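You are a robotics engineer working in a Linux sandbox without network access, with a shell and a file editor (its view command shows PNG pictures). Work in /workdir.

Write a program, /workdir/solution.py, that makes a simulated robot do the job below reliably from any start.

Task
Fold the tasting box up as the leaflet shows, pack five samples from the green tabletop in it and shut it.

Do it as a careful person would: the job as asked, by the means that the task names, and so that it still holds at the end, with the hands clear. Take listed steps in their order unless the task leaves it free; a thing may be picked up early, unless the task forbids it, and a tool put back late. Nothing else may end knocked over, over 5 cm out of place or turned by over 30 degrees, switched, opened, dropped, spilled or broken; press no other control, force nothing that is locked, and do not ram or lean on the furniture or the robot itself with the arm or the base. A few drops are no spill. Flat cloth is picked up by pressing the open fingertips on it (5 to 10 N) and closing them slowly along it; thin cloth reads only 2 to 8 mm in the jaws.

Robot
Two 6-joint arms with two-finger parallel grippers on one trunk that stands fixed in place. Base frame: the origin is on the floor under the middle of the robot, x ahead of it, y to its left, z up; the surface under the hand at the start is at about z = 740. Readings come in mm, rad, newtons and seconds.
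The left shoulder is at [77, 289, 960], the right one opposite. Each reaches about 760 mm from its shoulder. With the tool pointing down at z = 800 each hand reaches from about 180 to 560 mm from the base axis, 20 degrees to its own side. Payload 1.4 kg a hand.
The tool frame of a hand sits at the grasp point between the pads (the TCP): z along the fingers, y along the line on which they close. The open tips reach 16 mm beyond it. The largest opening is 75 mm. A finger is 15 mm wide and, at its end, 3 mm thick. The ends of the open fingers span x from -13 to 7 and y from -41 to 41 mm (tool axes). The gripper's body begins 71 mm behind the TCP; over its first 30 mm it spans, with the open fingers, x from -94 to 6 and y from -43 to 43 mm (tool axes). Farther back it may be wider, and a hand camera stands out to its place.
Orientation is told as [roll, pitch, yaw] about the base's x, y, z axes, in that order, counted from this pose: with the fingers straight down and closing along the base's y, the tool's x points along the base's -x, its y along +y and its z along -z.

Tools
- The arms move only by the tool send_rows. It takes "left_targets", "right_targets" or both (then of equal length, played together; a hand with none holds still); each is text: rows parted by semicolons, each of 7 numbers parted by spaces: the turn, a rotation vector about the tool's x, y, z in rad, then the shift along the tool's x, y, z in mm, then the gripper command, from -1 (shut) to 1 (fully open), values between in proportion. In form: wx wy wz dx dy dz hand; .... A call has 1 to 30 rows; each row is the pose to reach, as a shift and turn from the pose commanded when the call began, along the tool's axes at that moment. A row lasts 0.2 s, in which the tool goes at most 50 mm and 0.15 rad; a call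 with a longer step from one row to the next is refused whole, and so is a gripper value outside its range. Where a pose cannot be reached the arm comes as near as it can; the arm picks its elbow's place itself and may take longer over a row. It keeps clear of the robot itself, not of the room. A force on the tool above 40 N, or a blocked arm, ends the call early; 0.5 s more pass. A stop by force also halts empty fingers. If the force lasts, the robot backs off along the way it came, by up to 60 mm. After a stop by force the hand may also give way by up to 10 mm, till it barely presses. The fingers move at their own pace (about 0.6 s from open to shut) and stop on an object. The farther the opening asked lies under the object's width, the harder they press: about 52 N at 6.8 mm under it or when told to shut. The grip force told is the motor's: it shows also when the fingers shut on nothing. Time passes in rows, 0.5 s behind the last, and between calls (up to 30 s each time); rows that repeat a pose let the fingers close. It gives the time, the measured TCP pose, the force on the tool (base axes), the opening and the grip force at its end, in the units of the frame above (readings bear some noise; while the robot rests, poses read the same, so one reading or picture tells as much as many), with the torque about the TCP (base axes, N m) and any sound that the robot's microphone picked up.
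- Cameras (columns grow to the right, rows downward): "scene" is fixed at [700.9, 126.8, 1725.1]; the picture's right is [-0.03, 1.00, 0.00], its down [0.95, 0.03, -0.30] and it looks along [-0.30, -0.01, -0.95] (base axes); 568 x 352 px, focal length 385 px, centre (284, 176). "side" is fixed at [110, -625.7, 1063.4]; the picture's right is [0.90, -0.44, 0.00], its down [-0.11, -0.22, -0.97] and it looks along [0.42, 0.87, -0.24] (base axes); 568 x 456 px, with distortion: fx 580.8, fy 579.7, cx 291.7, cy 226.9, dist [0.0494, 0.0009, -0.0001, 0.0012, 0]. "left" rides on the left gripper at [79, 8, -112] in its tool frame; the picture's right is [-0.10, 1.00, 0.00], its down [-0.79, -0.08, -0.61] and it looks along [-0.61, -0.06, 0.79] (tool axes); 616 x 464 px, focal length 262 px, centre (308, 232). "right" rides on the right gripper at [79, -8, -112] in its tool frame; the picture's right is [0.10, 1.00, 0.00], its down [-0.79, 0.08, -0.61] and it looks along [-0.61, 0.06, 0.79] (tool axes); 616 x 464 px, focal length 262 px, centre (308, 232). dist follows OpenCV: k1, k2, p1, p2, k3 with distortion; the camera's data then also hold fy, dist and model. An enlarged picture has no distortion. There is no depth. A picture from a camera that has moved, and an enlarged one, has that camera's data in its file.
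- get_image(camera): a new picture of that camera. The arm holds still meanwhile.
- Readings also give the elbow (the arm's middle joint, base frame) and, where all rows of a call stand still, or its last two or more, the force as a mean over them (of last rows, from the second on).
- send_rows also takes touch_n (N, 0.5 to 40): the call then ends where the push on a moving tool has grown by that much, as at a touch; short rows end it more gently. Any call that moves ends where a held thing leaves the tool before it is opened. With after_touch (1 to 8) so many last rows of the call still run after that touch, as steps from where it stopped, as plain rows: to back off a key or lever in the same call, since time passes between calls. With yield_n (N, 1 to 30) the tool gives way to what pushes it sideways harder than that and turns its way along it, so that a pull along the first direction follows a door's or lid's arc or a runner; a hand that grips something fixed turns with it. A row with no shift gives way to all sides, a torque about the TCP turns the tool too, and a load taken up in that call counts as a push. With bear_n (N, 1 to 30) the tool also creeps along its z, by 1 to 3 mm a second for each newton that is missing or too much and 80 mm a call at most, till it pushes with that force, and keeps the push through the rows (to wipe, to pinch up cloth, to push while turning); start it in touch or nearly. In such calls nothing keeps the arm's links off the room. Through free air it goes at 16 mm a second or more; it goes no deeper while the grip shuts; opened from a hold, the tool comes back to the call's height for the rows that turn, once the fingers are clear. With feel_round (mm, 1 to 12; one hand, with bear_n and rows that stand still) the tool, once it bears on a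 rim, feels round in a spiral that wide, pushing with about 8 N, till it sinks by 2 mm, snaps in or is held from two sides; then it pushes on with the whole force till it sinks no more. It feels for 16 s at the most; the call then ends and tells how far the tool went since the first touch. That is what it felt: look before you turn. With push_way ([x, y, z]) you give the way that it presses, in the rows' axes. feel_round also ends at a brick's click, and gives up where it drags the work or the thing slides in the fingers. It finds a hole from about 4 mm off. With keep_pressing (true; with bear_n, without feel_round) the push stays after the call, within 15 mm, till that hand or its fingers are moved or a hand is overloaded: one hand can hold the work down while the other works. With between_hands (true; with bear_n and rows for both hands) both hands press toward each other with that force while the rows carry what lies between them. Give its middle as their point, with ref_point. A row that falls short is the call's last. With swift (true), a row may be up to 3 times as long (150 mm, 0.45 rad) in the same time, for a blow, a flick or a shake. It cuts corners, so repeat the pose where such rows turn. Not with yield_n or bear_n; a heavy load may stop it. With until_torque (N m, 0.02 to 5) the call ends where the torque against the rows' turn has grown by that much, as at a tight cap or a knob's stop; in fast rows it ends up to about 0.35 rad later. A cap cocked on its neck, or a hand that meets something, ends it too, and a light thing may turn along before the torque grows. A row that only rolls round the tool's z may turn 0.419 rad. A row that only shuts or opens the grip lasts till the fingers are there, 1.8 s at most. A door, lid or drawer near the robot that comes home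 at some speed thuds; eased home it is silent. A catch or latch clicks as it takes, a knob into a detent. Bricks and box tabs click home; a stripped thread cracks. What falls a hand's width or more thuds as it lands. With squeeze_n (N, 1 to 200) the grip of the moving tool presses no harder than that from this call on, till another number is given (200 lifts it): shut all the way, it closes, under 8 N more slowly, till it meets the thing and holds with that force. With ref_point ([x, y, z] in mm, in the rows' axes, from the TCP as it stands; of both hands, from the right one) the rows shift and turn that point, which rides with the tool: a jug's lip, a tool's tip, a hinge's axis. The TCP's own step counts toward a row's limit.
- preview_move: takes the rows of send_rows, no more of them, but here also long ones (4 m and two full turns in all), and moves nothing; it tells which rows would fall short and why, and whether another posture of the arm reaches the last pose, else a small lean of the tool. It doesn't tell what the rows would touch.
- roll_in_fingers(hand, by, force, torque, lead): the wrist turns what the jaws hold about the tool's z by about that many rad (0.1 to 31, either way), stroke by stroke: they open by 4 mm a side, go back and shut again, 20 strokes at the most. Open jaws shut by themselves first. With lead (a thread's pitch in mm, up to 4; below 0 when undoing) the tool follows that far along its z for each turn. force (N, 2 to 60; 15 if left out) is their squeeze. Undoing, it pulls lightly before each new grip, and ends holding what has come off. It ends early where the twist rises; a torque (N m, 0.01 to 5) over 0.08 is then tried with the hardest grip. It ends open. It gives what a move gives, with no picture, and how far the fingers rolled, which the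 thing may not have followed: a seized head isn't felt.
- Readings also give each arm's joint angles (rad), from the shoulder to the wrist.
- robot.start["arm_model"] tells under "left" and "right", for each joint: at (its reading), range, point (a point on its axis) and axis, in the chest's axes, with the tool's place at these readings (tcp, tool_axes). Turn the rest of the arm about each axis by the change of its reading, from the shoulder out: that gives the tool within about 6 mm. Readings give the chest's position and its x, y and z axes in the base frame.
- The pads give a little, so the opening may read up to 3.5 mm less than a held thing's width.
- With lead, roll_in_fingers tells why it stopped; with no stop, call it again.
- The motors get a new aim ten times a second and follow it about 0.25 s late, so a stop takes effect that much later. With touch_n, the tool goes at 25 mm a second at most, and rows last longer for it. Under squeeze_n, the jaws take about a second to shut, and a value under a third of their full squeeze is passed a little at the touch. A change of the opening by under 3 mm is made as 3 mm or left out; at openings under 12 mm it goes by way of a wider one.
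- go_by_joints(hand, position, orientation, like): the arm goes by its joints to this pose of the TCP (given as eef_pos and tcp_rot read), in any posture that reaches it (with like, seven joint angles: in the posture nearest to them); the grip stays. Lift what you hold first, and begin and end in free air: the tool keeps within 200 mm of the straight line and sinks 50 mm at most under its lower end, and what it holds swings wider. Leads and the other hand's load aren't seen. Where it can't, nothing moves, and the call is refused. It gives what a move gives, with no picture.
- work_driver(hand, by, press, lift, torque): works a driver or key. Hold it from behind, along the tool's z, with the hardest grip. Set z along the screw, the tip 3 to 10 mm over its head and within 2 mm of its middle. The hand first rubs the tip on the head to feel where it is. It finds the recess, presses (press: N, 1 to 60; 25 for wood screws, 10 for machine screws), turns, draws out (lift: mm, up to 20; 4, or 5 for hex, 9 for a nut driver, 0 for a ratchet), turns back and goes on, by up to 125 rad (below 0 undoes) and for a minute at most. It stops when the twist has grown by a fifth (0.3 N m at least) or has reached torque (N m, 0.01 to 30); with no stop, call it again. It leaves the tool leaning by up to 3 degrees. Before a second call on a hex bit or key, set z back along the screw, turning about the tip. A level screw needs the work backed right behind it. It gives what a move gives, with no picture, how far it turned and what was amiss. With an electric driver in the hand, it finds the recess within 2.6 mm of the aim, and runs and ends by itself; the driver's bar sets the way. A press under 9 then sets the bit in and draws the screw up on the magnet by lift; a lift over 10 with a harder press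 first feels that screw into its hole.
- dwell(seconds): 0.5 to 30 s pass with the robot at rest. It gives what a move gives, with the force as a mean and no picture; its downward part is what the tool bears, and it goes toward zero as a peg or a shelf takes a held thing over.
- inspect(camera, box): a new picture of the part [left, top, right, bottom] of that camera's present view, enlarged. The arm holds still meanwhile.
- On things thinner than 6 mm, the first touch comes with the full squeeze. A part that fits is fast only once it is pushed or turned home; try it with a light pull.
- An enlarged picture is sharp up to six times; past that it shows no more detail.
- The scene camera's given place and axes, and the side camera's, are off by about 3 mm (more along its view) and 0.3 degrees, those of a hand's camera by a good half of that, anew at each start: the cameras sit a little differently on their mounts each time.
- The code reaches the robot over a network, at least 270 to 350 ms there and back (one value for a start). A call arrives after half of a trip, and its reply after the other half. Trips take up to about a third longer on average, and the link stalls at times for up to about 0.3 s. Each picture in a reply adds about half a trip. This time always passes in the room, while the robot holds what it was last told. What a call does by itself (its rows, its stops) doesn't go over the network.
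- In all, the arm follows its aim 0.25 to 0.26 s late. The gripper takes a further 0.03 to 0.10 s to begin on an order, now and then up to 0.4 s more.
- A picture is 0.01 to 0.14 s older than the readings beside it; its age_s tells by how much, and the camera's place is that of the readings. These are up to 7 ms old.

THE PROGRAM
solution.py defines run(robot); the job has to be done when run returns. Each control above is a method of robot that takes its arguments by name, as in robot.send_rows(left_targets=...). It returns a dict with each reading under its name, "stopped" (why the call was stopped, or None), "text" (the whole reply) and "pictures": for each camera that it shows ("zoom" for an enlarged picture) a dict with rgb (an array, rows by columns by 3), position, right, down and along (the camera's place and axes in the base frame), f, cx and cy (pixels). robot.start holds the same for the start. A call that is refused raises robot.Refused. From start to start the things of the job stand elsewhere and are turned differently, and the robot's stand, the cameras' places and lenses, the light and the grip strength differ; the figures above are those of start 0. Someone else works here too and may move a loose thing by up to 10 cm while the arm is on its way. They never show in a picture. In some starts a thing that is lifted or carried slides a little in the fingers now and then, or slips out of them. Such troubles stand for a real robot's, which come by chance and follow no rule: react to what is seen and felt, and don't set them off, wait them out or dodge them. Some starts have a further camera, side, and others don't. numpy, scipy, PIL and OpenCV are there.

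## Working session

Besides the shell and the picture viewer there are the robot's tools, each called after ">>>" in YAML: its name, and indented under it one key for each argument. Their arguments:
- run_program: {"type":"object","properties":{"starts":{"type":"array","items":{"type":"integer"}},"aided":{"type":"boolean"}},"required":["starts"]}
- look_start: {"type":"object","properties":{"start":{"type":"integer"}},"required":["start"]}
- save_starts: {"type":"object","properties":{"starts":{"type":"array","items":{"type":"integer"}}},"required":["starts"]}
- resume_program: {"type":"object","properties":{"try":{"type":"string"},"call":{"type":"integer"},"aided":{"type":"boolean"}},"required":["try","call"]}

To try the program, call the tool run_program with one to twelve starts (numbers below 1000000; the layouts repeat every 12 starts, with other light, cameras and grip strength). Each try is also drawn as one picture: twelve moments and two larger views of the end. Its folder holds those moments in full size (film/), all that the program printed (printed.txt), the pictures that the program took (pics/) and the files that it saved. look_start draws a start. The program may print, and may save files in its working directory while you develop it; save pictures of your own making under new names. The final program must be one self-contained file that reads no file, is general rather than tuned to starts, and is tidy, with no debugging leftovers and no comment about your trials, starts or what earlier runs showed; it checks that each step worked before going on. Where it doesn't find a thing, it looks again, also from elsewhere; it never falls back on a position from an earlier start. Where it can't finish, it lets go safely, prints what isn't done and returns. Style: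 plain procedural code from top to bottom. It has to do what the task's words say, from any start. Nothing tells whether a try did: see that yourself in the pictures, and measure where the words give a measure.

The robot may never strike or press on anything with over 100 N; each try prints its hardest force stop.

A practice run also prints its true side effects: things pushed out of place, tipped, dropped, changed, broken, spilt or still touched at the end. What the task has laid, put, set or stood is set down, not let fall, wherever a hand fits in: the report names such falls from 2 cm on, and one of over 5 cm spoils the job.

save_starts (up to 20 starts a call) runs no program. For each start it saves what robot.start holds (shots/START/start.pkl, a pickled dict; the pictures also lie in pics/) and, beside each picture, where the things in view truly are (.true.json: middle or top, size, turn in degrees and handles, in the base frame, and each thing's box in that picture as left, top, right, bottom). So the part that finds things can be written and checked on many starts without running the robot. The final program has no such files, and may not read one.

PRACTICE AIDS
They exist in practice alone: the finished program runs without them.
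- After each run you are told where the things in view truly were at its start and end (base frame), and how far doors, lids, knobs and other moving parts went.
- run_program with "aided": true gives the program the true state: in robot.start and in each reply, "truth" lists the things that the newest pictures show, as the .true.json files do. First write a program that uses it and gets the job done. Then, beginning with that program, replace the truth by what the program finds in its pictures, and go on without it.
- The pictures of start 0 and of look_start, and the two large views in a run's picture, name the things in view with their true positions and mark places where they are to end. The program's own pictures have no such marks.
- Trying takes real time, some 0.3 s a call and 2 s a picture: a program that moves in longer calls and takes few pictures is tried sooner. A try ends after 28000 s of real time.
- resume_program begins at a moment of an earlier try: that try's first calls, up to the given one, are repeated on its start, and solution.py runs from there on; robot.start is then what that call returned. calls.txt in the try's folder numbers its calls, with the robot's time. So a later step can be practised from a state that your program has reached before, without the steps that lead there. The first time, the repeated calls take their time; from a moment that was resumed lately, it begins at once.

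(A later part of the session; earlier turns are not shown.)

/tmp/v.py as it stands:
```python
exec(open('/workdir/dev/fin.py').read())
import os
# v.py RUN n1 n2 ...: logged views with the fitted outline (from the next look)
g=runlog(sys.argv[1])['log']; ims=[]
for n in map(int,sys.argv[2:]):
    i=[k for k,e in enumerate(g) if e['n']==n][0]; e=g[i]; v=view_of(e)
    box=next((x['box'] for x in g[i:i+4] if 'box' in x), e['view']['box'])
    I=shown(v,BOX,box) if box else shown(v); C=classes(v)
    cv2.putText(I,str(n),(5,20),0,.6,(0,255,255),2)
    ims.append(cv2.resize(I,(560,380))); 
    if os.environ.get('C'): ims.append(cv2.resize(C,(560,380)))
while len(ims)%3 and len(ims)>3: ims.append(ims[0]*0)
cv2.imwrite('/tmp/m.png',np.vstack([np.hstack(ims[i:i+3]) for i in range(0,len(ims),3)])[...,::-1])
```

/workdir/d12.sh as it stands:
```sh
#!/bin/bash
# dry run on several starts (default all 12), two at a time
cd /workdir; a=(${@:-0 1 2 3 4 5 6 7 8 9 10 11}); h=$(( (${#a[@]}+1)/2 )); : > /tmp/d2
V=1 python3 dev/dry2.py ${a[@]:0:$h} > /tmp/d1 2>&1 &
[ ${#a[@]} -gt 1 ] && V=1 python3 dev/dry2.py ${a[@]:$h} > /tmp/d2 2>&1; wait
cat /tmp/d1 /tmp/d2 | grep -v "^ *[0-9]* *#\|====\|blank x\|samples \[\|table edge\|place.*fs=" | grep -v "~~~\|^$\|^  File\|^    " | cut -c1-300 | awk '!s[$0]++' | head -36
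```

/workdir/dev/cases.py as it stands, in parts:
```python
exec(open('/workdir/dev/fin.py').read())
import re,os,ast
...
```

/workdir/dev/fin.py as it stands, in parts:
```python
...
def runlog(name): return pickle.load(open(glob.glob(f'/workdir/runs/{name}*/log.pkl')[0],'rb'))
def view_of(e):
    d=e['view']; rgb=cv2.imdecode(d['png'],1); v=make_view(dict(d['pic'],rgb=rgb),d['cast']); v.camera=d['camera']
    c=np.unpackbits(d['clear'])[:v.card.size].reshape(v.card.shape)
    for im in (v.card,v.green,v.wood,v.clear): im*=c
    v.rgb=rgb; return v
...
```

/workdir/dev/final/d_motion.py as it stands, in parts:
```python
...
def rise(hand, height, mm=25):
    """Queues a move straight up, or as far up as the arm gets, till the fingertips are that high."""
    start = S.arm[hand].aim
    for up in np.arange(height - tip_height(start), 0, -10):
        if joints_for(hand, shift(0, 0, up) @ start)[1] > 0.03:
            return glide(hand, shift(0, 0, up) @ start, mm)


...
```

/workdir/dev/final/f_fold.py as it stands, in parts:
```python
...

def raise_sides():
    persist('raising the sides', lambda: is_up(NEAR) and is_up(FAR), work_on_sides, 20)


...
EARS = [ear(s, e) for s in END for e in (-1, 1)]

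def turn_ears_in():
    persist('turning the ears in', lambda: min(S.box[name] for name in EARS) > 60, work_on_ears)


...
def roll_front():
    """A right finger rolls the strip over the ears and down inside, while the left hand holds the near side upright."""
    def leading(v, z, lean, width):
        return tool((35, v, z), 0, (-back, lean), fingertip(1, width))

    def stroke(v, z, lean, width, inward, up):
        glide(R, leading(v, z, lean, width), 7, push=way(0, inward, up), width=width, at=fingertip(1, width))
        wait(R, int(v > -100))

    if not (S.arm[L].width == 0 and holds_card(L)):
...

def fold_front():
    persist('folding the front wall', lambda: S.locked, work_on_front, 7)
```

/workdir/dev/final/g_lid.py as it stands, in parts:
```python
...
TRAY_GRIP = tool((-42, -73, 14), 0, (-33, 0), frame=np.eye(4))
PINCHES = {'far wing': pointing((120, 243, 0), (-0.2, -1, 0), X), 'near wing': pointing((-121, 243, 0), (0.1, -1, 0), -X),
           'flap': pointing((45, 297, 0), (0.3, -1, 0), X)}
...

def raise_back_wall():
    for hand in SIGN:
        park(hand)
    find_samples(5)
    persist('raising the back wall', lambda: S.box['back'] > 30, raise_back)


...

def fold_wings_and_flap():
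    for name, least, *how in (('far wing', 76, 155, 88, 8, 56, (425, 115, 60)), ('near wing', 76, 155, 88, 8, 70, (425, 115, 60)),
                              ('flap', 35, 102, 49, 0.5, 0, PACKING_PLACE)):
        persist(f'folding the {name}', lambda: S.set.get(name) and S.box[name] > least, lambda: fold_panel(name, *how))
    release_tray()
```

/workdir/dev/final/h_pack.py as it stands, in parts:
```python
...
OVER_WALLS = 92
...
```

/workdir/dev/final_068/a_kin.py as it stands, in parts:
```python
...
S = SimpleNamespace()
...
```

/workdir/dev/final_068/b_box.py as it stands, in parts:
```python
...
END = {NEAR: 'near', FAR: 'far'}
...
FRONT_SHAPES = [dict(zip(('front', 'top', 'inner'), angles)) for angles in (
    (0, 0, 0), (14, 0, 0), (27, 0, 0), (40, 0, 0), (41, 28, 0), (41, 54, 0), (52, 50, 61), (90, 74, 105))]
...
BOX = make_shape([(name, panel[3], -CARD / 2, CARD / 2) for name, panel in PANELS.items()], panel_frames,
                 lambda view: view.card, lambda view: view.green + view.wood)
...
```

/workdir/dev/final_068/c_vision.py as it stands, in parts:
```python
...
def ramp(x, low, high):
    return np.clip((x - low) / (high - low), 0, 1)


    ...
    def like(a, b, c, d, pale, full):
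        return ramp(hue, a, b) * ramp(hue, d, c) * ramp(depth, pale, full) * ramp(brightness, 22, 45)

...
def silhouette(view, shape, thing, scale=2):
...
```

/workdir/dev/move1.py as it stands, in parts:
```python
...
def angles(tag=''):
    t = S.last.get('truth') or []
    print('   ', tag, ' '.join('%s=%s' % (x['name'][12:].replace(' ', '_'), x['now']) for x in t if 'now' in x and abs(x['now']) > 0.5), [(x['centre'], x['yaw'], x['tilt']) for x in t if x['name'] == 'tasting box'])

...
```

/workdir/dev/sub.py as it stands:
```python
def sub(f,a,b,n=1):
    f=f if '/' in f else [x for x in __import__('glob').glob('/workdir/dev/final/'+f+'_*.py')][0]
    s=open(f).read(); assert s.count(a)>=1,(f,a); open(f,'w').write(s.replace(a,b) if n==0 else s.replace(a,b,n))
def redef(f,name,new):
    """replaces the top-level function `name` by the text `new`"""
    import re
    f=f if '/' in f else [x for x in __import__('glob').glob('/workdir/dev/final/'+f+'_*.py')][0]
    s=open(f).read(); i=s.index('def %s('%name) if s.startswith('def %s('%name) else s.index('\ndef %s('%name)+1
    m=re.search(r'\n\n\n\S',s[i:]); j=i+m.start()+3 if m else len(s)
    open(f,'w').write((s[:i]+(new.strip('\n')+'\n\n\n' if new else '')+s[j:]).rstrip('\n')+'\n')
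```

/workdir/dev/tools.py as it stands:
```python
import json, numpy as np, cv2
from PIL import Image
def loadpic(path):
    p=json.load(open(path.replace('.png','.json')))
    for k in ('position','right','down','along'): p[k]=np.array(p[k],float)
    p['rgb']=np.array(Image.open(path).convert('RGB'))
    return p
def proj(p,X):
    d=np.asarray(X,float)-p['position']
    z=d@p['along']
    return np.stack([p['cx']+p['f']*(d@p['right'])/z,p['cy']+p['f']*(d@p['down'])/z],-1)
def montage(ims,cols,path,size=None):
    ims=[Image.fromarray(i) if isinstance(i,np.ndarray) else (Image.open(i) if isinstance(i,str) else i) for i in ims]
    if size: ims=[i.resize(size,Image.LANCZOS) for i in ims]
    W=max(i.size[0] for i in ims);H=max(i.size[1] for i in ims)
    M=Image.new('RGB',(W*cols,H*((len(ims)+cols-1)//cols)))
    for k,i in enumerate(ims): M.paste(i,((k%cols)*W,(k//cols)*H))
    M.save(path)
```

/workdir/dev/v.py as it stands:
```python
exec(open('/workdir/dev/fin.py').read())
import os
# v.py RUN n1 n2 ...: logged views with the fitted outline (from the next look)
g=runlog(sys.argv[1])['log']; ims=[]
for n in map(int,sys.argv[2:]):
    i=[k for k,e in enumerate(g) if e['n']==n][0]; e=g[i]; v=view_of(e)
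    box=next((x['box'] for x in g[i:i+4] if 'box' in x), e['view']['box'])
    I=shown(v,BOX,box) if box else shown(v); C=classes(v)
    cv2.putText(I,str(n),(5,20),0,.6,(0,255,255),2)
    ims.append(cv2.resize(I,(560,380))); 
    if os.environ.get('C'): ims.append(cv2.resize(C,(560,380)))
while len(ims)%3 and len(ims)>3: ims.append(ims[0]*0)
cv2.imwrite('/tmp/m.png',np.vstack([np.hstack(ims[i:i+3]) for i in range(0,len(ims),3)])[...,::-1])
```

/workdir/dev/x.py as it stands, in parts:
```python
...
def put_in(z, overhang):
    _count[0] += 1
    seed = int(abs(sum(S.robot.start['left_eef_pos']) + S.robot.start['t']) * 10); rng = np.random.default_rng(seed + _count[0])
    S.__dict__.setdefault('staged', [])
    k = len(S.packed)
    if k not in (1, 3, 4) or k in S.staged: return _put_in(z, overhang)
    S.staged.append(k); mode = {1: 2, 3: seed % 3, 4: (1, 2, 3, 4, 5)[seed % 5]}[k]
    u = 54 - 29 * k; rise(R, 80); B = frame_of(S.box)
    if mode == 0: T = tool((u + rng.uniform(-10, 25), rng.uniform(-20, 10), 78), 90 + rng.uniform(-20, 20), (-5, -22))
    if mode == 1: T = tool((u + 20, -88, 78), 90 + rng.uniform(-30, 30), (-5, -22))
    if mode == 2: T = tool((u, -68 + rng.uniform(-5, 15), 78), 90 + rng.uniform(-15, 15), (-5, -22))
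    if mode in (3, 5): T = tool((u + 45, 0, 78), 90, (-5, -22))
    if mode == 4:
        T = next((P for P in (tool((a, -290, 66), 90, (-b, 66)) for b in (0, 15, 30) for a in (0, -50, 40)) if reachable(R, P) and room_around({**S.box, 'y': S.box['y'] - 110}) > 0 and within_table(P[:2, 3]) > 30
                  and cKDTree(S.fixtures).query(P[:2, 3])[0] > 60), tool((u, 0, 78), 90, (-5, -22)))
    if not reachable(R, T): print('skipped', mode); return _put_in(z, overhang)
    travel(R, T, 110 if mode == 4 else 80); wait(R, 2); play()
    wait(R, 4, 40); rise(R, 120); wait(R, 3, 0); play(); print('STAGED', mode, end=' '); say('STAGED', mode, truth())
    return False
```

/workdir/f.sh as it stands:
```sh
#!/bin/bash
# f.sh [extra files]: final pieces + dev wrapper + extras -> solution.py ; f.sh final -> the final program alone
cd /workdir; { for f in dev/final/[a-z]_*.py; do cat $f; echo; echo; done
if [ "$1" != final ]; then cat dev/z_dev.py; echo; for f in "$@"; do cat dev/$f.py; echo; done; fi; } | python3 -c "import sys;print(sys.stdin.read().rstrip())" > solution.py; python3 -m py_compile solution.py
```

```bash
cd /workdir; cut -c1-190 runs/069_start207/verb.txt | sed -E 's/front=90 top=83 inner=97 //; s/ns=90 nfe=90//; s/fs=90 ffe=90//' | head -80
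```

```text
1174 ==== #461 shut_lid
1175   #462 bring_tray l[-158  274  194] e[-2 -1 -1] F[ 1  0 -1] w75.0 N0 
1179   #463 come_to_rest r[-42 -76  69] e[ 0 -3 -5] F[ 6 11 -1] w36.4 N0 
1179 #465 look r moved 1: back=39 flap=53  nbe=88 nw=92  fbe=79 fw=100 x=403 y=190 yaw=-7 
1182   #466 settle r[-42 -74  72] e[ 0 -1 -2] F[-3 -8 -2] w36.4 N0 
1185   #467 pinch r[-42 -73  13] e[ 0  0 -1] F[2 1 4] w8.5 N57 
1185 place back=39 flap=53  nbe=88 nw=92  fbe=79 fw=100 x=420 y=80 yaw=0 room 148
1190   #468 look_at_tray r[-43 -72  13] e[-1  1 -1] F[-2  3  3] w8.5 N57 
1190 #469 look moved 4: back=39 lid=-1 flap=55  nbe=88 nw=90  fbe=79 fw=101 x=416 y=81 yaw=1 
1196   #470 come_to_rest l[  1 259  36] e[-2 -1 -5] F[1 2 1] w64.0 N0 r[   2 -109   59] e[ 2 -4 -1] F[1 0 2] w0.0 N39 
1196 #473 look l r moved 2: back=39 lid=-1 flap=53  nbe=88 nw=91  fbe=80 fw=101 x=417 y=79 yaw=1 
1201   #474 settle l[  2 189  31] e[-1 -1 -3] F[ 4  7 -4] w64.0 N0 r[  0 -93  24] e[ 0 -1 -1] F[-6 -3  2] w0.0 N39 
1202   #475 settle l[ -1 187  33] e[-4 -2  0] F[-1  1 -4] w64.0 N0 
1204   #476 settle l[  6 189  36] e[3 0 2] F[-6 -3  4] w64.0 N0 
1205   #477 settle l[  5 189  34] e[2 0 1] F[0 0 3] w64.0 N0 
1206   #478 settle r[  0 -92  24] e[ 0  0 -1] F[-4 -3  3] w0.0 N38 
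1216   #480 settle l[ 3 61 61] e[ 1  2 -1] F[0 4 6] w64.0 N0 r[  0 -36 171] e[ 0 -1  0] F[-8 -6  0] w0.0 N38 
1225   #482 settle l[ 2 58 41] e[0 5 2] F[-2  4  9] w64.4 N2 r[  1 -88  61] e[ 1 -3 -3] F[ 7  3 -4] w0.0 N38 
1227   #483 settle r[ -2 -86  64] e[-2 -1  0] F[ 7  2 -3] w0.0 N39 
1237   #485 come_to_rest l[-133  405  195] e[-3  2  0] F[ 0 -2 -4] w75.0 N0 r[  -2 -129  105] e[-2  1  0] F[ 4  2 -3] w0.0 N39 
1237 #486 look moved 3: back=88 lid=5 flap=88  nbe=88 nw=91  fbe=86 fw=101 x=416 y=82 yaw=1 
1241   #487 come_to_rest r[-151 -558  194] e[-2  1 -1] F[ 2 -1 -2] w74.9 N0 
1241 #488 look moved 0: back=89 lid=17 flap=53  nbe=88 nw=91  fbe=86 fw=101 x=416 y=82 yaw=1 
1246   #489 come_to_rest l[  1 115 150] e[-2  0 -1] F[0 1 4] w64.0 N0 r[  -2 -103   59] e[-2  2 -1] F[0 0 3] w0.0 N40 
1246 #492 look l r moved 0: back=87 lid=20 flap=59  nbe=88 nw=91  fbe=85 fw=101 x=416 y=82 yaw=1 
1251   #493 settle l[ 2 94 82] e[-1 -1  0] F[ 0 -1  2] w64.0 N0 r[ -2 -95  22] e[-2 -3 -3] F[-5 -2  4] w0.0 N41 
1252   #494 settle r[ -2 -94  22] e[-2 -2 -3] F[-4 -2  2] w0.0 N41 
1254   #495 settle r[  1 -92  25] e[1 0 0] F[-4 -2  0] w0.0 N40 
1262   #497 settle l[-2 58 55] e[-5 -1 -8] F[0 1 4] w64.0 N0 r[  1 -33 169] e[1 2 1] F[-8 -5  1] w0.0 N41 
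1271   #499 settle l[-5 56 35] e[-7  3 -5] F[-1  4  7] w64.1 N0 r[  2 -85  63] e[ 2  0 -1] F[ 7  3 -4] w0.0 N40 
1281   #501 come_to_rest l[-128  402  193] e[-1  1 -2] F[ 0 -1 -4] w75.0 N0 r[   1 -130  105] e[1 0 0] F[ 5  2 -2] w0.0 N40 
1281 #502 look moved 0: back=91 lid=5 flap=88  nbe=88 nw=91  fbe=86 fw=101 x=416 y=81 yaw=1 
1286   #503 come_to_rest r[-151 -559  193] e[-2 -1 -2] F[ 4 -3  0] w75.0 N0 
1286 #504 look moved 0: back=91 lid=11 flap=56  nbe=88 nw=91  fbe=86 fw=101 x=416 y=81 yaw=1 
1291   #505 come_to_rest l[  2 118 148] e[-1 -3 -2] F[-2  0  3] w64.0 N0 r[  -3 -101   59] e[-3  4 -1] F[2 0 2] w0.0 N43 
1291 #508 look l r moved 1: back=90 lid=15 flap=62  nbe=88 nw=91  fbe=85 fw=103 x=416 y=81 yaw=1 
1295   #509 settle l[ 2 96 82] e[-1 -1 -1] F[ 0 -1  4] w64.0 N0 r[  0 -93  24] e[ 0 -1 -1] F[-1 -1  3] w0.0 N43 
1296   #510 settle r[  0 -93  23] e[ 0 -1 -2] F[-1 -1  2] w0.0 N43 
1305   #512 settle l[-2 59 54] e[-5  0 -9] F[1 1 3] w64.0 N0 r[  0 -36 166] e[ 0  0 -1] F[-8 -4  0] w0.0 N43 
1314   #514 settle l[-5 59 32] e[-7  6 -8] F[0 3 5] w64.0 N1 r[  0 -87  62] e[ 0 -2 -2] F[ 7  4 -3] w0.0 N43 
1316   #515 settle r[  0 -86  63] e[ 0 -1 -1] F[ 4  1 -3] w0.0 N43 
1326   #517 come_to_rest l[-129  403  193] e[-1  1 -2] F[ 1  0 -4] w75.0 N0 r[   0 -131  105] e[ 0 -1  0] F[ 5  2 -3] w0.0 N43 
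1326 #518 look moved 0: back=89 lid=5 flap=88  nbe=88 nw=91  fbe=86 fw=103 x=416 y=80 yaw=1 
1330   #519 come_to_rest r[-150 -559  194] e[-2 -2 -1] F[ 4 -2  0] w75.0 N0 
1330 #520 look moved 0: back=89 lid=9 flap=56  nbe=88 nw=91  fbe=86 fw=103 x=417 y=81 yaw=1 
1335   #521 come_to_rest l[  3 132 147] e[ 0  0 -1] F[1 1 2] w64.0 N0 r[  -3 -101   58] e[-3  4 -2] F[ 0 -1  2] w0.0 N29 
1335 #524 look l r moved 0: back=89 lid=11 flap=62  nbe=88 nw=91  fbe=86 fw=103 x=416 y=81 yaw=1 
1340   #525 settle l[  2 102  82] e[-1  0 -1] F[0 0 2] w64.0 N0 r[  1 -92  23] e[ 1  0 -2] F[ 1 -2  3] w0.0 N28 
1341   #526 settle r[  1 -92  23] e[ 1  0 -2] F[ 1 -1  3] w0.0 N29 
1349   #528 settle l[-2 58 55] e[-5 -1 -7] F[0 2 3] w64.0 N0 r[  0 -36 166] e[ 0  0 -1] F[-8 -4  1] w0.0 N29 
1358   #530 settle l[-5 59 31] e[-7  6 -9] F[-1  3  6] w64.0 N1 r[  0 -87  62] e[ 0 -2 -2] F[ 6  2 -4] w0.0 N28 
1360   #531 settle r[  0 -87  64] e[ 0 -2  0] F[ 6  1 -4] w0.0 N28 
1370   #533 come_to_rest l[-129  402  194] e[-1  0 -1] F[ 0 -1 -4] w75.0 N0 r[   1 -129  106] e[1 1 1] F[ 5  2 -1] w0.0 N28 
1370 #534 look moved 1: back=89 lid=5 flap=88  nbe=88 nw=91  fbe=86 fw=103 x=417 y=80 yaw=1 
1374   #535 come_to_rest r[-152 -558  194] e[-1 -2 -1] F[ 4 -2  0] w74.8 N0 
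1374 #536 look moved 0: back=90 lid=10 flap=56  nbe=88 nw=91  fbe=86 fw=103 x=417 y=80 yaw=1 
1374 STUCK shutting the lid
```

View /workdir/runs/069_start207/film.png

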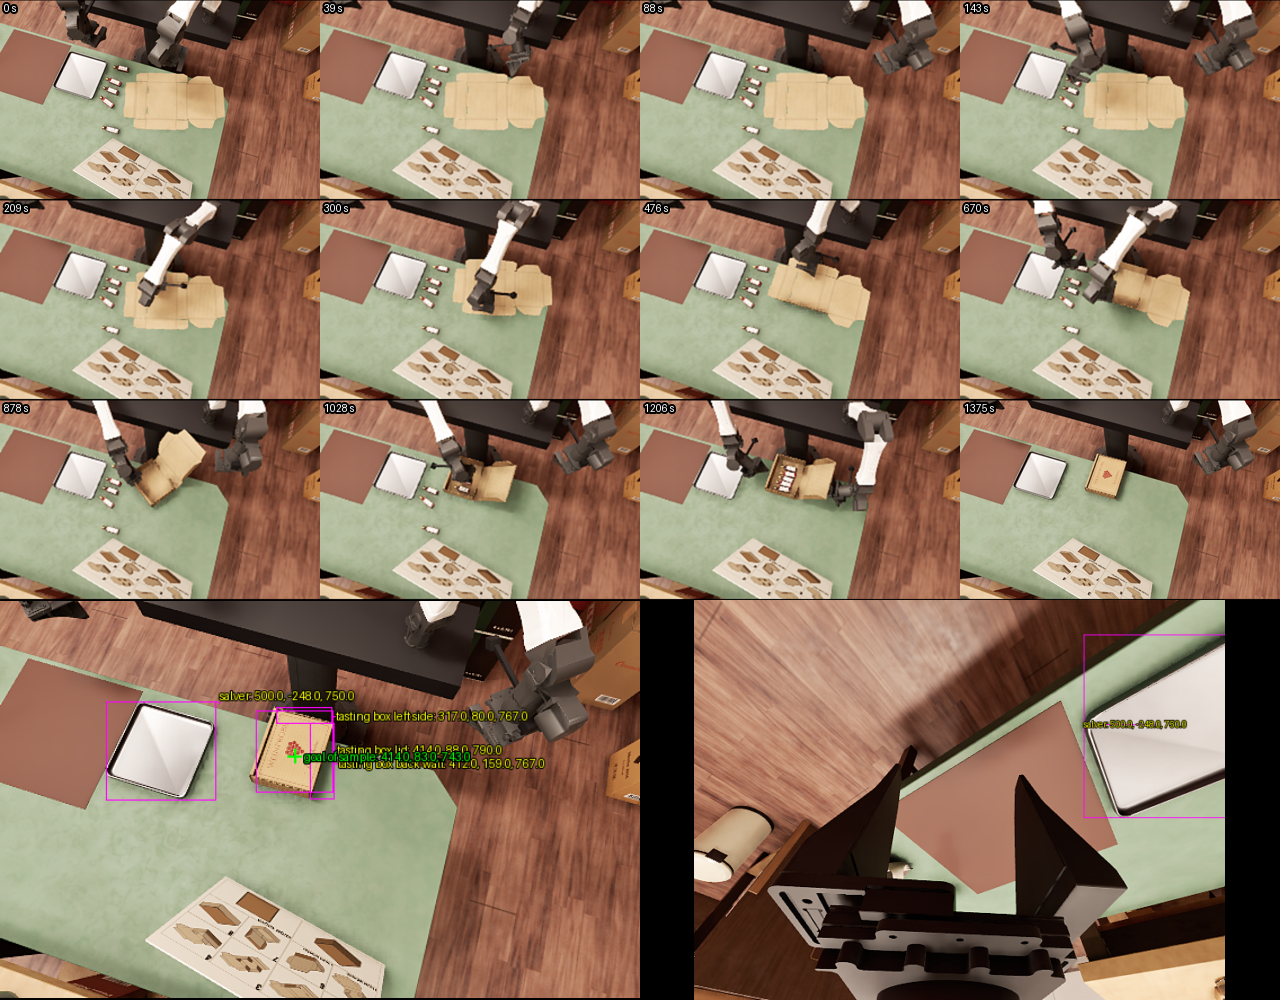

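```bash
cd /workdir; C=1 python3 dev/v.py 069_start207 486 488; cat dev/final/c_vision.py
```

```text
# ---------------------------------------------------------------- pictures

def ramp(x, low, high):
    return np.clip((x - low) / (high - low), 0, 1)


def log_colours(rgb):
    rgb = cv2.GaussianBlur(rgb.astype(np.float32), (0, 0), 0.8) + 4
    return np.log(rgb[..., :2] / rgb[..., 1:]), rgb


def colour_cast(rgb):
    """The colour that this camera gives to grey: the point from which green, card and wood fan out."""
    colours, rgb = log_colours(rgb)
    counts = np.histogram2d(*colours[rgb.max(2) > 50].T, bins=200, range=[(-1, 1)] * 2)[0]
    a, b = np.meshgrid(*[np.linspace(-0.6, 0.6, 121)] * 2, indexing='ij')
    hue, depth = np.degrees(np.arctan2(b, a)), np.hypot(a, b)
    fan = np.exp(-((a - 0.03) ** 2 + (b - 0.03) ** 2) / 0.003) - 0.5 * ((hue > 145) | (hue < 5)) * ramp(depth, 0.03, 0.1)
    for way, low, high in ((122, 0.12, 0.35), (59, 0.22, 0.55), (30, 0.25, 0.6)):
        fan += np.exp(-(depth * np.radians(hue - way) / 0.04) ** 2) * (depth > low) * (depth < high)
    score = cv2.filter2D(np.sqrt(counts), -1, fan, borderType=cv2.BORDER_CONSTANT)[60:140, 60:140]
    return (np.array(np.unravel_index(score.argmax(), score.shape)) - 39.5) / 100


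def camera_pose(picture):
    turn = Rotation.from_matrix(np.c_[picture['right'], picture['down'], picture['along']]).as_matrix()
    return pose(turn, picture['position'])


def make_view(picture, cast):
    """A picture with its camera's pose, and how much each pixel looks like card, tabletop and wood."""
    rgb, f, centre = picture['rgb'], picture['f'], np.array([picture['cx'], picture['cy']]) - 0.5
    if picture.get('dist') is not None:
        lens, plain = (np.array([[f, 0, centre[0]], [0, fy, centre[1]], [0, 0, 1]]) for fy in (picture['fy'], f))
        rgb = cv2.undistort(rgb, lens, np.array(picture['dist'], float), None, plain)
    colours, rgb = log_colours(rgb)
    colours -= cast.astype(np.float32)
    red, yellow, brightness = colours[..., 0], colours[..., 1], rgb.max(2)
    red += ramp(rgb[..., 0], 246, 256) * np.maximum(0.45 * yellow - red, 0)  # overexposed card lacks red
    hue, depth = np.degrees(np.arctan2(yellow, red)), np.hypot(red, yellow)
    paper = 0.15 - 0.07 * ramp(brightness, 190, 250)  # cream paper has the card's hue, but paler

    def like(a, b, c, d, pale, full):
        return ramp(hue, a, b) * ramp(hue, d, c) * ramp(depth, pale, full) * ramp(brightness, 22, 45)

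    green = like(86, 98, 150, 170, 0.045, 0.09)
    around = (cv2.blur(green * depth, (51, 51)) + 1e-4) / (cv2.blur(green, (51, 51)) + 1e-3)
    return SimpleNamespace(camera=camera_pose(picture), f=f, centre=centre, colours=colours, clear=np.ones_like(depth),
                           card=like(40, 48, 82, 94, paper, 1.5 * paper) * ramp(rgb.min(2), 244, 229),
                           green=green * ramp(depth / around, 0.4, 0.65), wood=like(8, 16, 36, 44, 0.1, 0.2))


def project(view, points):
    """Pixels of points in the base frame; those behind the camera fall far outside the picture."""
    p = apply(inv(view.camera), points)
    return np.where(p[..., 2:] > 5, view.centre + view.f * p[..., :2] / np.maximum(p[..., 2:], 5), -9999.0)


def on_plane(view, pixels, z):
    """The points at this height over the table that these pixels show."""
    rays = np.c_[(pixels - view.centre) / view.f, np.ones(len(pixels))] @ view.camera[:3, :3].T
    return view.camera[:3, 3] + rays * (TABLE + z - view.camera[2, 3]) / np.minimum(rays[:, 2:], -1e-3)


def blank_out(view, parts, margin):
    """Takes the pixels that these convex parts cover out of the view."""
    mask = np.zeros(view.card.shape, np.uint8)
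    for part in parts:
        pixels = project(view, part)
        if pixels.min() > -9000:
            cv2.fillConvexPoly(mask, cv2.convexHull(np.clip(pixels, -9000, 9000).astype(np.int32)), 1)
    clear = ndimage.distance_transform_edt(mask == 0) > margin if mask.any() else 1
    for image in (view.card, view.green, view.wood, view.clear):
        image *= clear


def values(image, pixels):
    return ndimage.map_coordinates(image, [pixels[..., 1], pixels[..., 0]], order=1)


def silhouette(view, shape, thing, scale=2):
    mask = np.zeros([int(scale * n) for n in view.card.shape], np.uint8)
    frames = shape.frames(thing)
    for part, outline in shape.layers:
        p = apply(inv(view.camera) @ frames[shape.names[part]], outline)
        if p[:, 2].min() < 10:
            cut = []
            for a, b in zip(p, np.roll(p, -1, 0)):
                cut += [a] * bool(a[2] >= 10)
                if (a[2] >= 10) != (b[2] >= 10):
                    cut.append(a + (b - a) * (10 - a[2]) / (b[2] - a[2]))
            p = np.array(cut)
        if len(p):
            pixels = (view.centre + view.f * p[:, :2] / p[:, 2:] + 0.5) * scale - 0.5
            cv2.fillPoly(mask, [np.round(pixels * 8).astype(np.int32)], 1, shift=3)
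    return mask


def outline_points(view, shape, thing):
    """The shape's rim points that lie on its outline in this view, their pixels and their outward directions."""
    rim = shape.rim
    pixels = project(view, placed(shape, thing, rim))
    along = project(view, placed(shape, thing, rim[:, :4] + np.c_[0 * rim[:, 0], rim[:, 4:]])) - pixels
    length = np.linalg.norm(along, axis=1)
    normals = along[:, ::-1] * (1, -1) / np.maximum(length, 1e-6)[:, None]
    probes = pixels[:, None] + np.array([-4, -1.5, 1.5, 3, 5, -3, -5])[:, None] * normals[:, None]
    covered = values(silhouette(view, shape, thing), (probes + 0.5) * 2 - 0.5) > 0
    plus = covered[:, :2].all(1) & ~covered[:, 2:5].any(1)
    minus = covered[:, 2:4].all(1) & ~covered[:, [1, 5, 6]].any(1)
    in_picture = ((pixels > 6) & (pixels < np.array(view.card.shape[::-1]) - 7)).all(1)
    keep = (plus | minus) & in_picture & (length > 0.1)
    return rim[keep], pixels[keep], (normals * np.where(plus, 1, -1)[:, None])[keep]


def find_edges(view, shape, thing, reach):
    """For points of the outline: where the thing meets the ground, within `reach` pixels across the outline."""
    rim, pixels, normals = outline_points(view, shape, thing)
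    offsets = np.arange(-reach - 4, reach + 4.1, 0.5)
    lines = pixels[:, None] + offsets[:, None] * normals[:, None]
    within = ndimage.uniform_filter1d(values(shape.is_thing(view), lines), 5, axis=1)[:, 2:-14]
    beyond = ndimage.uniform_filter1d(values(shape.is_ground(view), lines), 5, axis=1)[:, 14:-2]
    score = within * beyond * (1 - 0.3 * np.abs(offsets[8:-8]) / reach)
    score = ndimage.gaussian_filter1d(score, 2, axis=1)
    best, rows = score.argmax(1), np.arange(len(rim))[:, None]
    window = lines[rows, best[:, None] + np.arange(17)]
    colours = np.stack([values(view.colours[..., k], window) for k in (0, 1)], -1)
    inner, outer = colours[:, :3].mean(1, keepdims=True), colours[:, -3:].mean(1, keepdims=True)
    share = np.clip(((colours - outer) * (inner - outer)).sum(2) / (((inner - outer) ** 2).sum(2) + 1e-6), 0, 1)
    edge = offsets[best + 8] + (share.sum(1) - 8.5) / 2
    found = score.max(1, initial=0) > 0.35
    return rim[found], normals[found], (pixels + edge[:, None] * normals)[found]


def refine(views, shape, thing, spread, reaches=(16, 10, 6, 4, 3)):
    """Fits the entries of `thing` named in `spread` (how far each may be off) to its outline. Also their covariance."""
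    names, thing = list(spread), dict(thing)
    prior, weights = np.array([thing.get(name, 0.0) for name in names]), 1 / np.array(list(spread.values())) ** 2
    x = prior.copy()
    for reach in reaches:
        edges = [find_edges(view, shape, thing, reach) for view in views]

        def misses(x):
            guess = {**thing, **dict(zip(names, x))}
            return np.concatenate([((project(view, placed(shape, guess, rim)) - goals) * normals).sum(1)
                                   for view, (rim, normals, goals) in zip(views, edges)])

        miss = misses(x)
        J = np.array([(misses(x + 0.01 * step) - miss) / 0.01 for step in np.eye(len(x))]).T
        change = np.zeros(len(x))
        for scale in np.geomspace(reach, max(0.7, reach / 5), 6):
            w = 0.25 / (1 + ((miss + J @ change) / scale) ** 2) ** 2
            information = J.T @ (w[:, None] * J) + np.diag(weights)
            change = -np.linalg.solve(information, J.T @ (w * miss) + weights * (x - prior))
        x = x + change
        thing.update(zip(names, x.tolist()))
    return thing, np.linalg.inv(information)


def agreement(views, shape, thing):
    """How many points of the outline the pictures bear out, and how many they contradict."""
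    good = bad = 0
    for view in views:
        rim, pixels, normals = outline_points(view, shape, thing)
        own, ground = shape.is_thing(view), shape.is_ground(view)
        across = normals * np.clip(3.5 * view.f / apply(inv(view.camera), placed(shape, thing, rim))[:, 2:], 3.5, 8)
        within, beyond = pixels - across, pixels + across
        good += ((values(own, within) > 0.5) & (values(ground, beyond) > 0.5)).sum()
        hollow = values(ground, within) > 0.5
        if shape is BOX:  # its thin dark gaps look like wood
            hollow = np.maximum(hollow & (values(ground, within - across) > 0.5), 0.4 * (values(view.card, beyond) > 0.5))
        bad += hollow.sum()
    return int(good), int(bad)


def search(views, shape, thing, mm, degrees):
    """The place within that distance and turn at which the thing covers most of its colour and least of the ground."""
    evidence = [ndimage.uniform_filter(1.4 * shape.is_thing(view) - shape.is_ground(view) - 0.4 * view.clear, 5)
                for view in views]
    thing = dict(thing)
    while True:
        count = int(np.clip(mm / 12, 4, 20))
        grid = np.stack(np.meshgrid(*[np.linspace(-mm, mm, 2 * count + 1)] * 2, [0]), -1).reshape(-1, 3)
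        best = []
        for yaw in thing['yaw'] + np.linspace(-degrees, degrees, 2 * int(np.clip(degrees / 6, 3, 30)) + 1):
            points = placed(shape, {**thing, 'yaw': yaw}, shape.inside)[None] + grid[:, None]
            score = sum(values(e, project(view, points)).sum(1) for view, e in zip(views, evidence))
            score -= np.linalg.norm(grid, axis=1) / 50 + abs(yaw - thing['yaw']) / 20
            best.append((score.max(), yaw, *grid[score.argmax()]))
        _, thing['yaw'], dx, dy, _ = max(best)
        thing['x'] += dx
        thing['y'] += dy
        if mm < 25:
            return thing
        mm, degrees = 20, 6


def scan(views, box, name):
    """The angle of this crease (for the front wall, of its three creases) at which the box fits the pictures best."""
    evidence = [cv2.resize(view.card - view.green - view.wood, None, fx=0.5, fy=0.5, interpolation=cv2.INTER_AREA)
                for view in views]

    def score(angles):
        masks = [silhouette(view, BOX, {**box, **angles}, 0.5) for view in views]
        covered = sum((e[:len(m), :m.shape[1]] * m).sum() for e, m in zip(evidence, masks))
        return covered - abs(angles[name] - box.get(name, 0)) / 2

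    shapes = [shape for shape in FRONT_SHAPES if (shape['inner'] > 30) == (box['inner'] > 30)]
    return max(shapes if name == 'front' else [{name: angle} for angle in range(0, 101, 5)], key=score)
```

View /tmp/m.png

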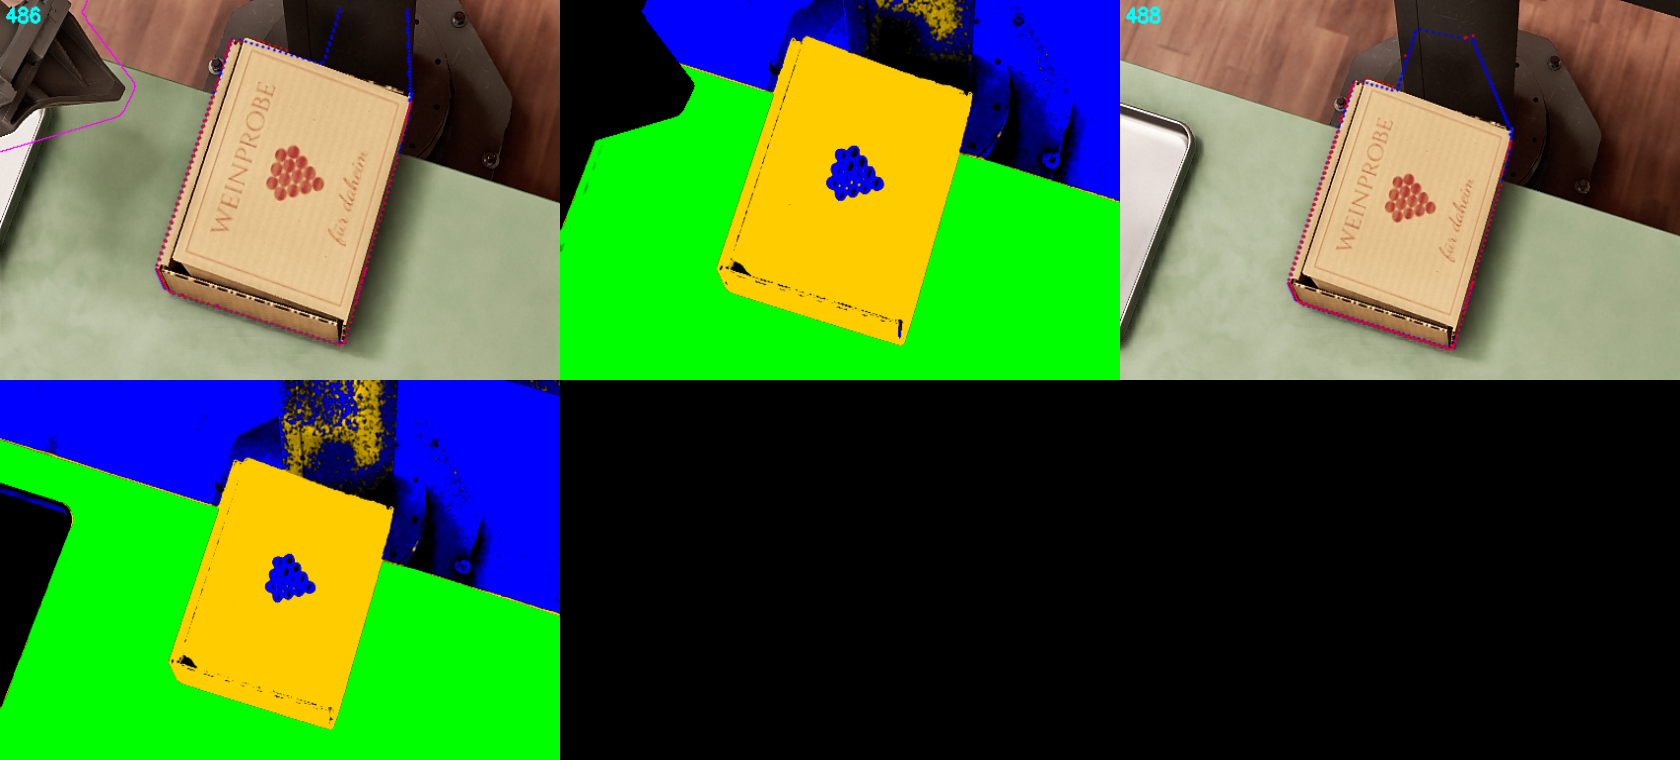

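```bash
cd /workdir; cat > /tmp/sc2.py <<'E'
exec(open('/workdir/dev/fin.py').read())
def scan2(views, box, name, mode):
    def ev(view):
        if mode==0: return view.card - view.green - view.wood
        b=cv2.GaussianBlur(view.rgb.astype(np.float32),(0,0),0.8).max(2)+4
        lit=view.card*ramp(b/((b*view.card).sum()/(view.card.sum()+1)),0.3,0.45)
        return 1.15*lit - view.green - view.wood - 0.15*view.clear
    evidence = [cv2.resize(ev(view), None, fx=0.5, fy=0.5, interpolation=cv2.INTER_AREA) for view in views]
    def score(angles):
        masks = [silhouette(view, BOX, {**box, **angles}, 0.5) for view in views]
        covered = sum((e[:len(m), :m.shape[1]] * m).sum() for e, m in zip(evidence, masks))
        return covered - abs(angles[name] - box.get(name, 0)) / 2
    shapes = [shape for shape in FRONT_SHAPES if (shape['inner'] > 30) == (box['inner'] > 30)]
    c=shapes if name == 'front' else [{name: angle} for angle in range(0, 101, 5)]
    s=np.array([score(a) for a in c]); k=s.argmax()
    far=[x for x,a in zip(s,c) if abs(a[name]-c[k][name])>25]
    return c[k][name], s[k]-max(far) if far else 9999
names={'raise_sides':['near side','far side'],'turn_ears_in':EARS,'fold_front':['front'],'raise_back_wall':['back','lid'],'fold_wings_and_flap':['far wing','near wing','flap'],'shut_lid':['back','lid']}
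for run_ in sys.argv[1:]:
    L_=runlog(run_); log=L_['log']; marks=[(c['n'],c['tag']) for c in L_['snap']]
    n=0; diffs=[]; lids=[]
    for i,e in enumerate(log):
        if 'box' in e and 'view' in e:
            step=[t for k,t in marks if k<e['n']][-1]
            vs=[view_of(x) for x in log[max(0,i-2):i] if 'view' in x and 'box' not in x and x['view']['cam']!='scene' and all('view' in y for y in log[log.index(x):i])] + [view_of(e)] if 0 else [view_of(e)]
            j=i-1
            while j>=0 and 'view' in log[j] and 'box' not in log[j] and log[j]['view']['cam']!='scene': vs.append(view_of(log[j])); j-=1
            for name in names.get(step,[]):
                box=e['box']
                if step=='shut_lid' and box['back']>80: box={**box,'lid':84,'flap':88}
                a,b=scan2(vs,box,name,0),scan2(vs,box,name,1); n+=1
                if abs(a[0]-b[0])>10: diffs.append((e['n'],name,round(e['box'][name]),a[0],b[0],round(a[1]),round(b[1])))
                if step=='shut_lid' and name=='lid' and box['back']>80: lids.append((a[0],round(a[1]),b[0],round(b[1])))
    print(run_,n,diffs,'LID',lids)
E
(python3 /tmp/sc2.py 069_start207 068_start20{0,1,2,4,5} & python3 /tmp/sc2.py 068_start2{06,07,08,10,11,03}; wait) 2>&1 | cut -c1-900
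```

```text
069_start207 28 [(486, 'lid', 5, 10, 85, 6, 385), (488, 'lid', 17, 15, 85, 21, 394), (502, 'lid', 5, 5, 90, 22, 357), (518, 'lid', 5, 5, 90, 37, 360), (520, 'lid', 9, 10, 90, 26, 402), (534, 'lid', 5, 10, 90, 24, 366), (536, 'lid', 10, 10, 90, 40, 391)] LID [(10, 6, 85, 385), (15, 21, 85, 394), (85, 2195, 85, 3926), (5, 22, 90, 357), (90, 26, 90, 429), (90, 2924, 90, 4482), (5, 37, 90, 360), (10, 26, 90, 402), (95, 2689, 95, 3921), (10, 24, 90, 366), (10, 40, 90, 391)]
068_start200 115 [] LID [(90, 573, 90, 658), (90, 528, 90, 606)]
068_start201 127 [] LID [(90, 466, 90, 537), (90, 469, 90, 540)]
068_start202 107 [(207, 'near back ear', 80, 5, 20, 15, 10), (276, 'far wing', 91, 90, 75, 17, 164)] LID [(90, 282, 90, 481), (85, 277, 85, 476)]
068_start204 97 [] LID [(85, 376, 85, 431), (90, 280, 90, 324)]
068_start205 113 [(290, 'back', -1, 15, 0, 3627, 2073), (290, 'lid', -2, 20, 0, 2939, 1195)] LID [(90, 482, 90, 553), (90, 470, 90, 539)]
068_start206 111 [(135, 'near side', 0, 0, 100, 272, 1)] LID [(95, 668, 95, 771), (90, 729, 90, 849)]
068_start207 129 [(117, 'near side', 26, 50, 20, 13, 11), (130, 'near side', 33, 35, 15, 65, 13)] LID []
068_start208 115 [] LID [(85, 535, 85, 614), (85, 512, 85, 587)]
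068_start210 131 [(294, 'back', -2, 20, 0, 3031, 1616)] LID [(90, 217, 90, 374), (90, 224, 90, 375)]
068_start211 105 [] LID [(90, 512, 90, 657), (90, 562, 90, 695)]
068_start203 122 [] LID []
```

```bash
cd /workdir; cat > /tmp/e.py <<'E'
exec(open('/workdir/dev/sub.py').read())
sub('c','''    evidence = [cv2.resize(view.card - view.green - view.wood, None, fx=0.5, fy=0.5, interpolation=cv2.INTER_AREA)
                for view in views]
''','''    def card(view):
        if name not in ('back', 'lid'):
            return view.card
        typical = np.average(view.brightness, weights=view.card + 1e-6)  # the robot's dark foot has the card's hue
        return 1.15 * view.card * ramp(view.brightness / typical, 0.3, 0.45) - 0.15 * view.clear

    evidence = [cv2.resize(card(view) - view.green - view.wood, None, fx=0.5, fy=0.5, interpolation=cv2.INTER_AREA)
                for view in views]
''')
sub('c','''centre=centre, colours=colours, clear=np.ones_like(depth),
                           card=like(40, 48, 82, 94, paper, 1.5 * paper) * ramp(rgb.min(2), 244, 229),''','''centre=centre, colours=colours, brightness=brightness,
                           clear=np.ones_like(depth), card=like(40, 48, 82, 94, paper, 1.5 * paper) * ramp(rgb.min(2), 244, 229),''')
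sub('/workdir/dev/x.py',"    if k not in (1, 3, 4) or k in S.staged:","    if k not in (1, 3, 4) or k in S.staged or int(abs(sum(S.robot.start['right_eef_pos'])) * 10) % 2:")
sub('/workdir/dev/x.py',"110 if mode == 4 else 80)","110 if mode == 4 else 94)")
sub('/workdir/dev/x.py',"rise(R, 80)","rise(R, 94)")
sub('/workdir/dev/x.py',", 78), 90",", 94), 90",0)
E
python3 /tmp/e.py
./f.sh x; ./d12.sh 0 5 | head; grep -c "reached END" /tmp/d1 /tmp/d2
```

```text
reached END rs#4 tei#82 ff#118 rbw#134 fwaf#154 ps#188 sl#244 wall 21
== start 0 time 745 calls 260 pics 11 cpu 21 {}
 649 drag way (45, array([-1. , -0.3]))
reached END rs#4 tei#92 ff#128 rbw#145 fwaf#165 ps#199 sl#257 wall 23
== start 5 time 776 calls 273 pics 11 cpu 23 {}
   5 place x=425 y=160 yaw=20 room 126
 677 drag way (75, array([-1. , -0.1]))
/tmp/d1:1
/tmp/d2:1
```

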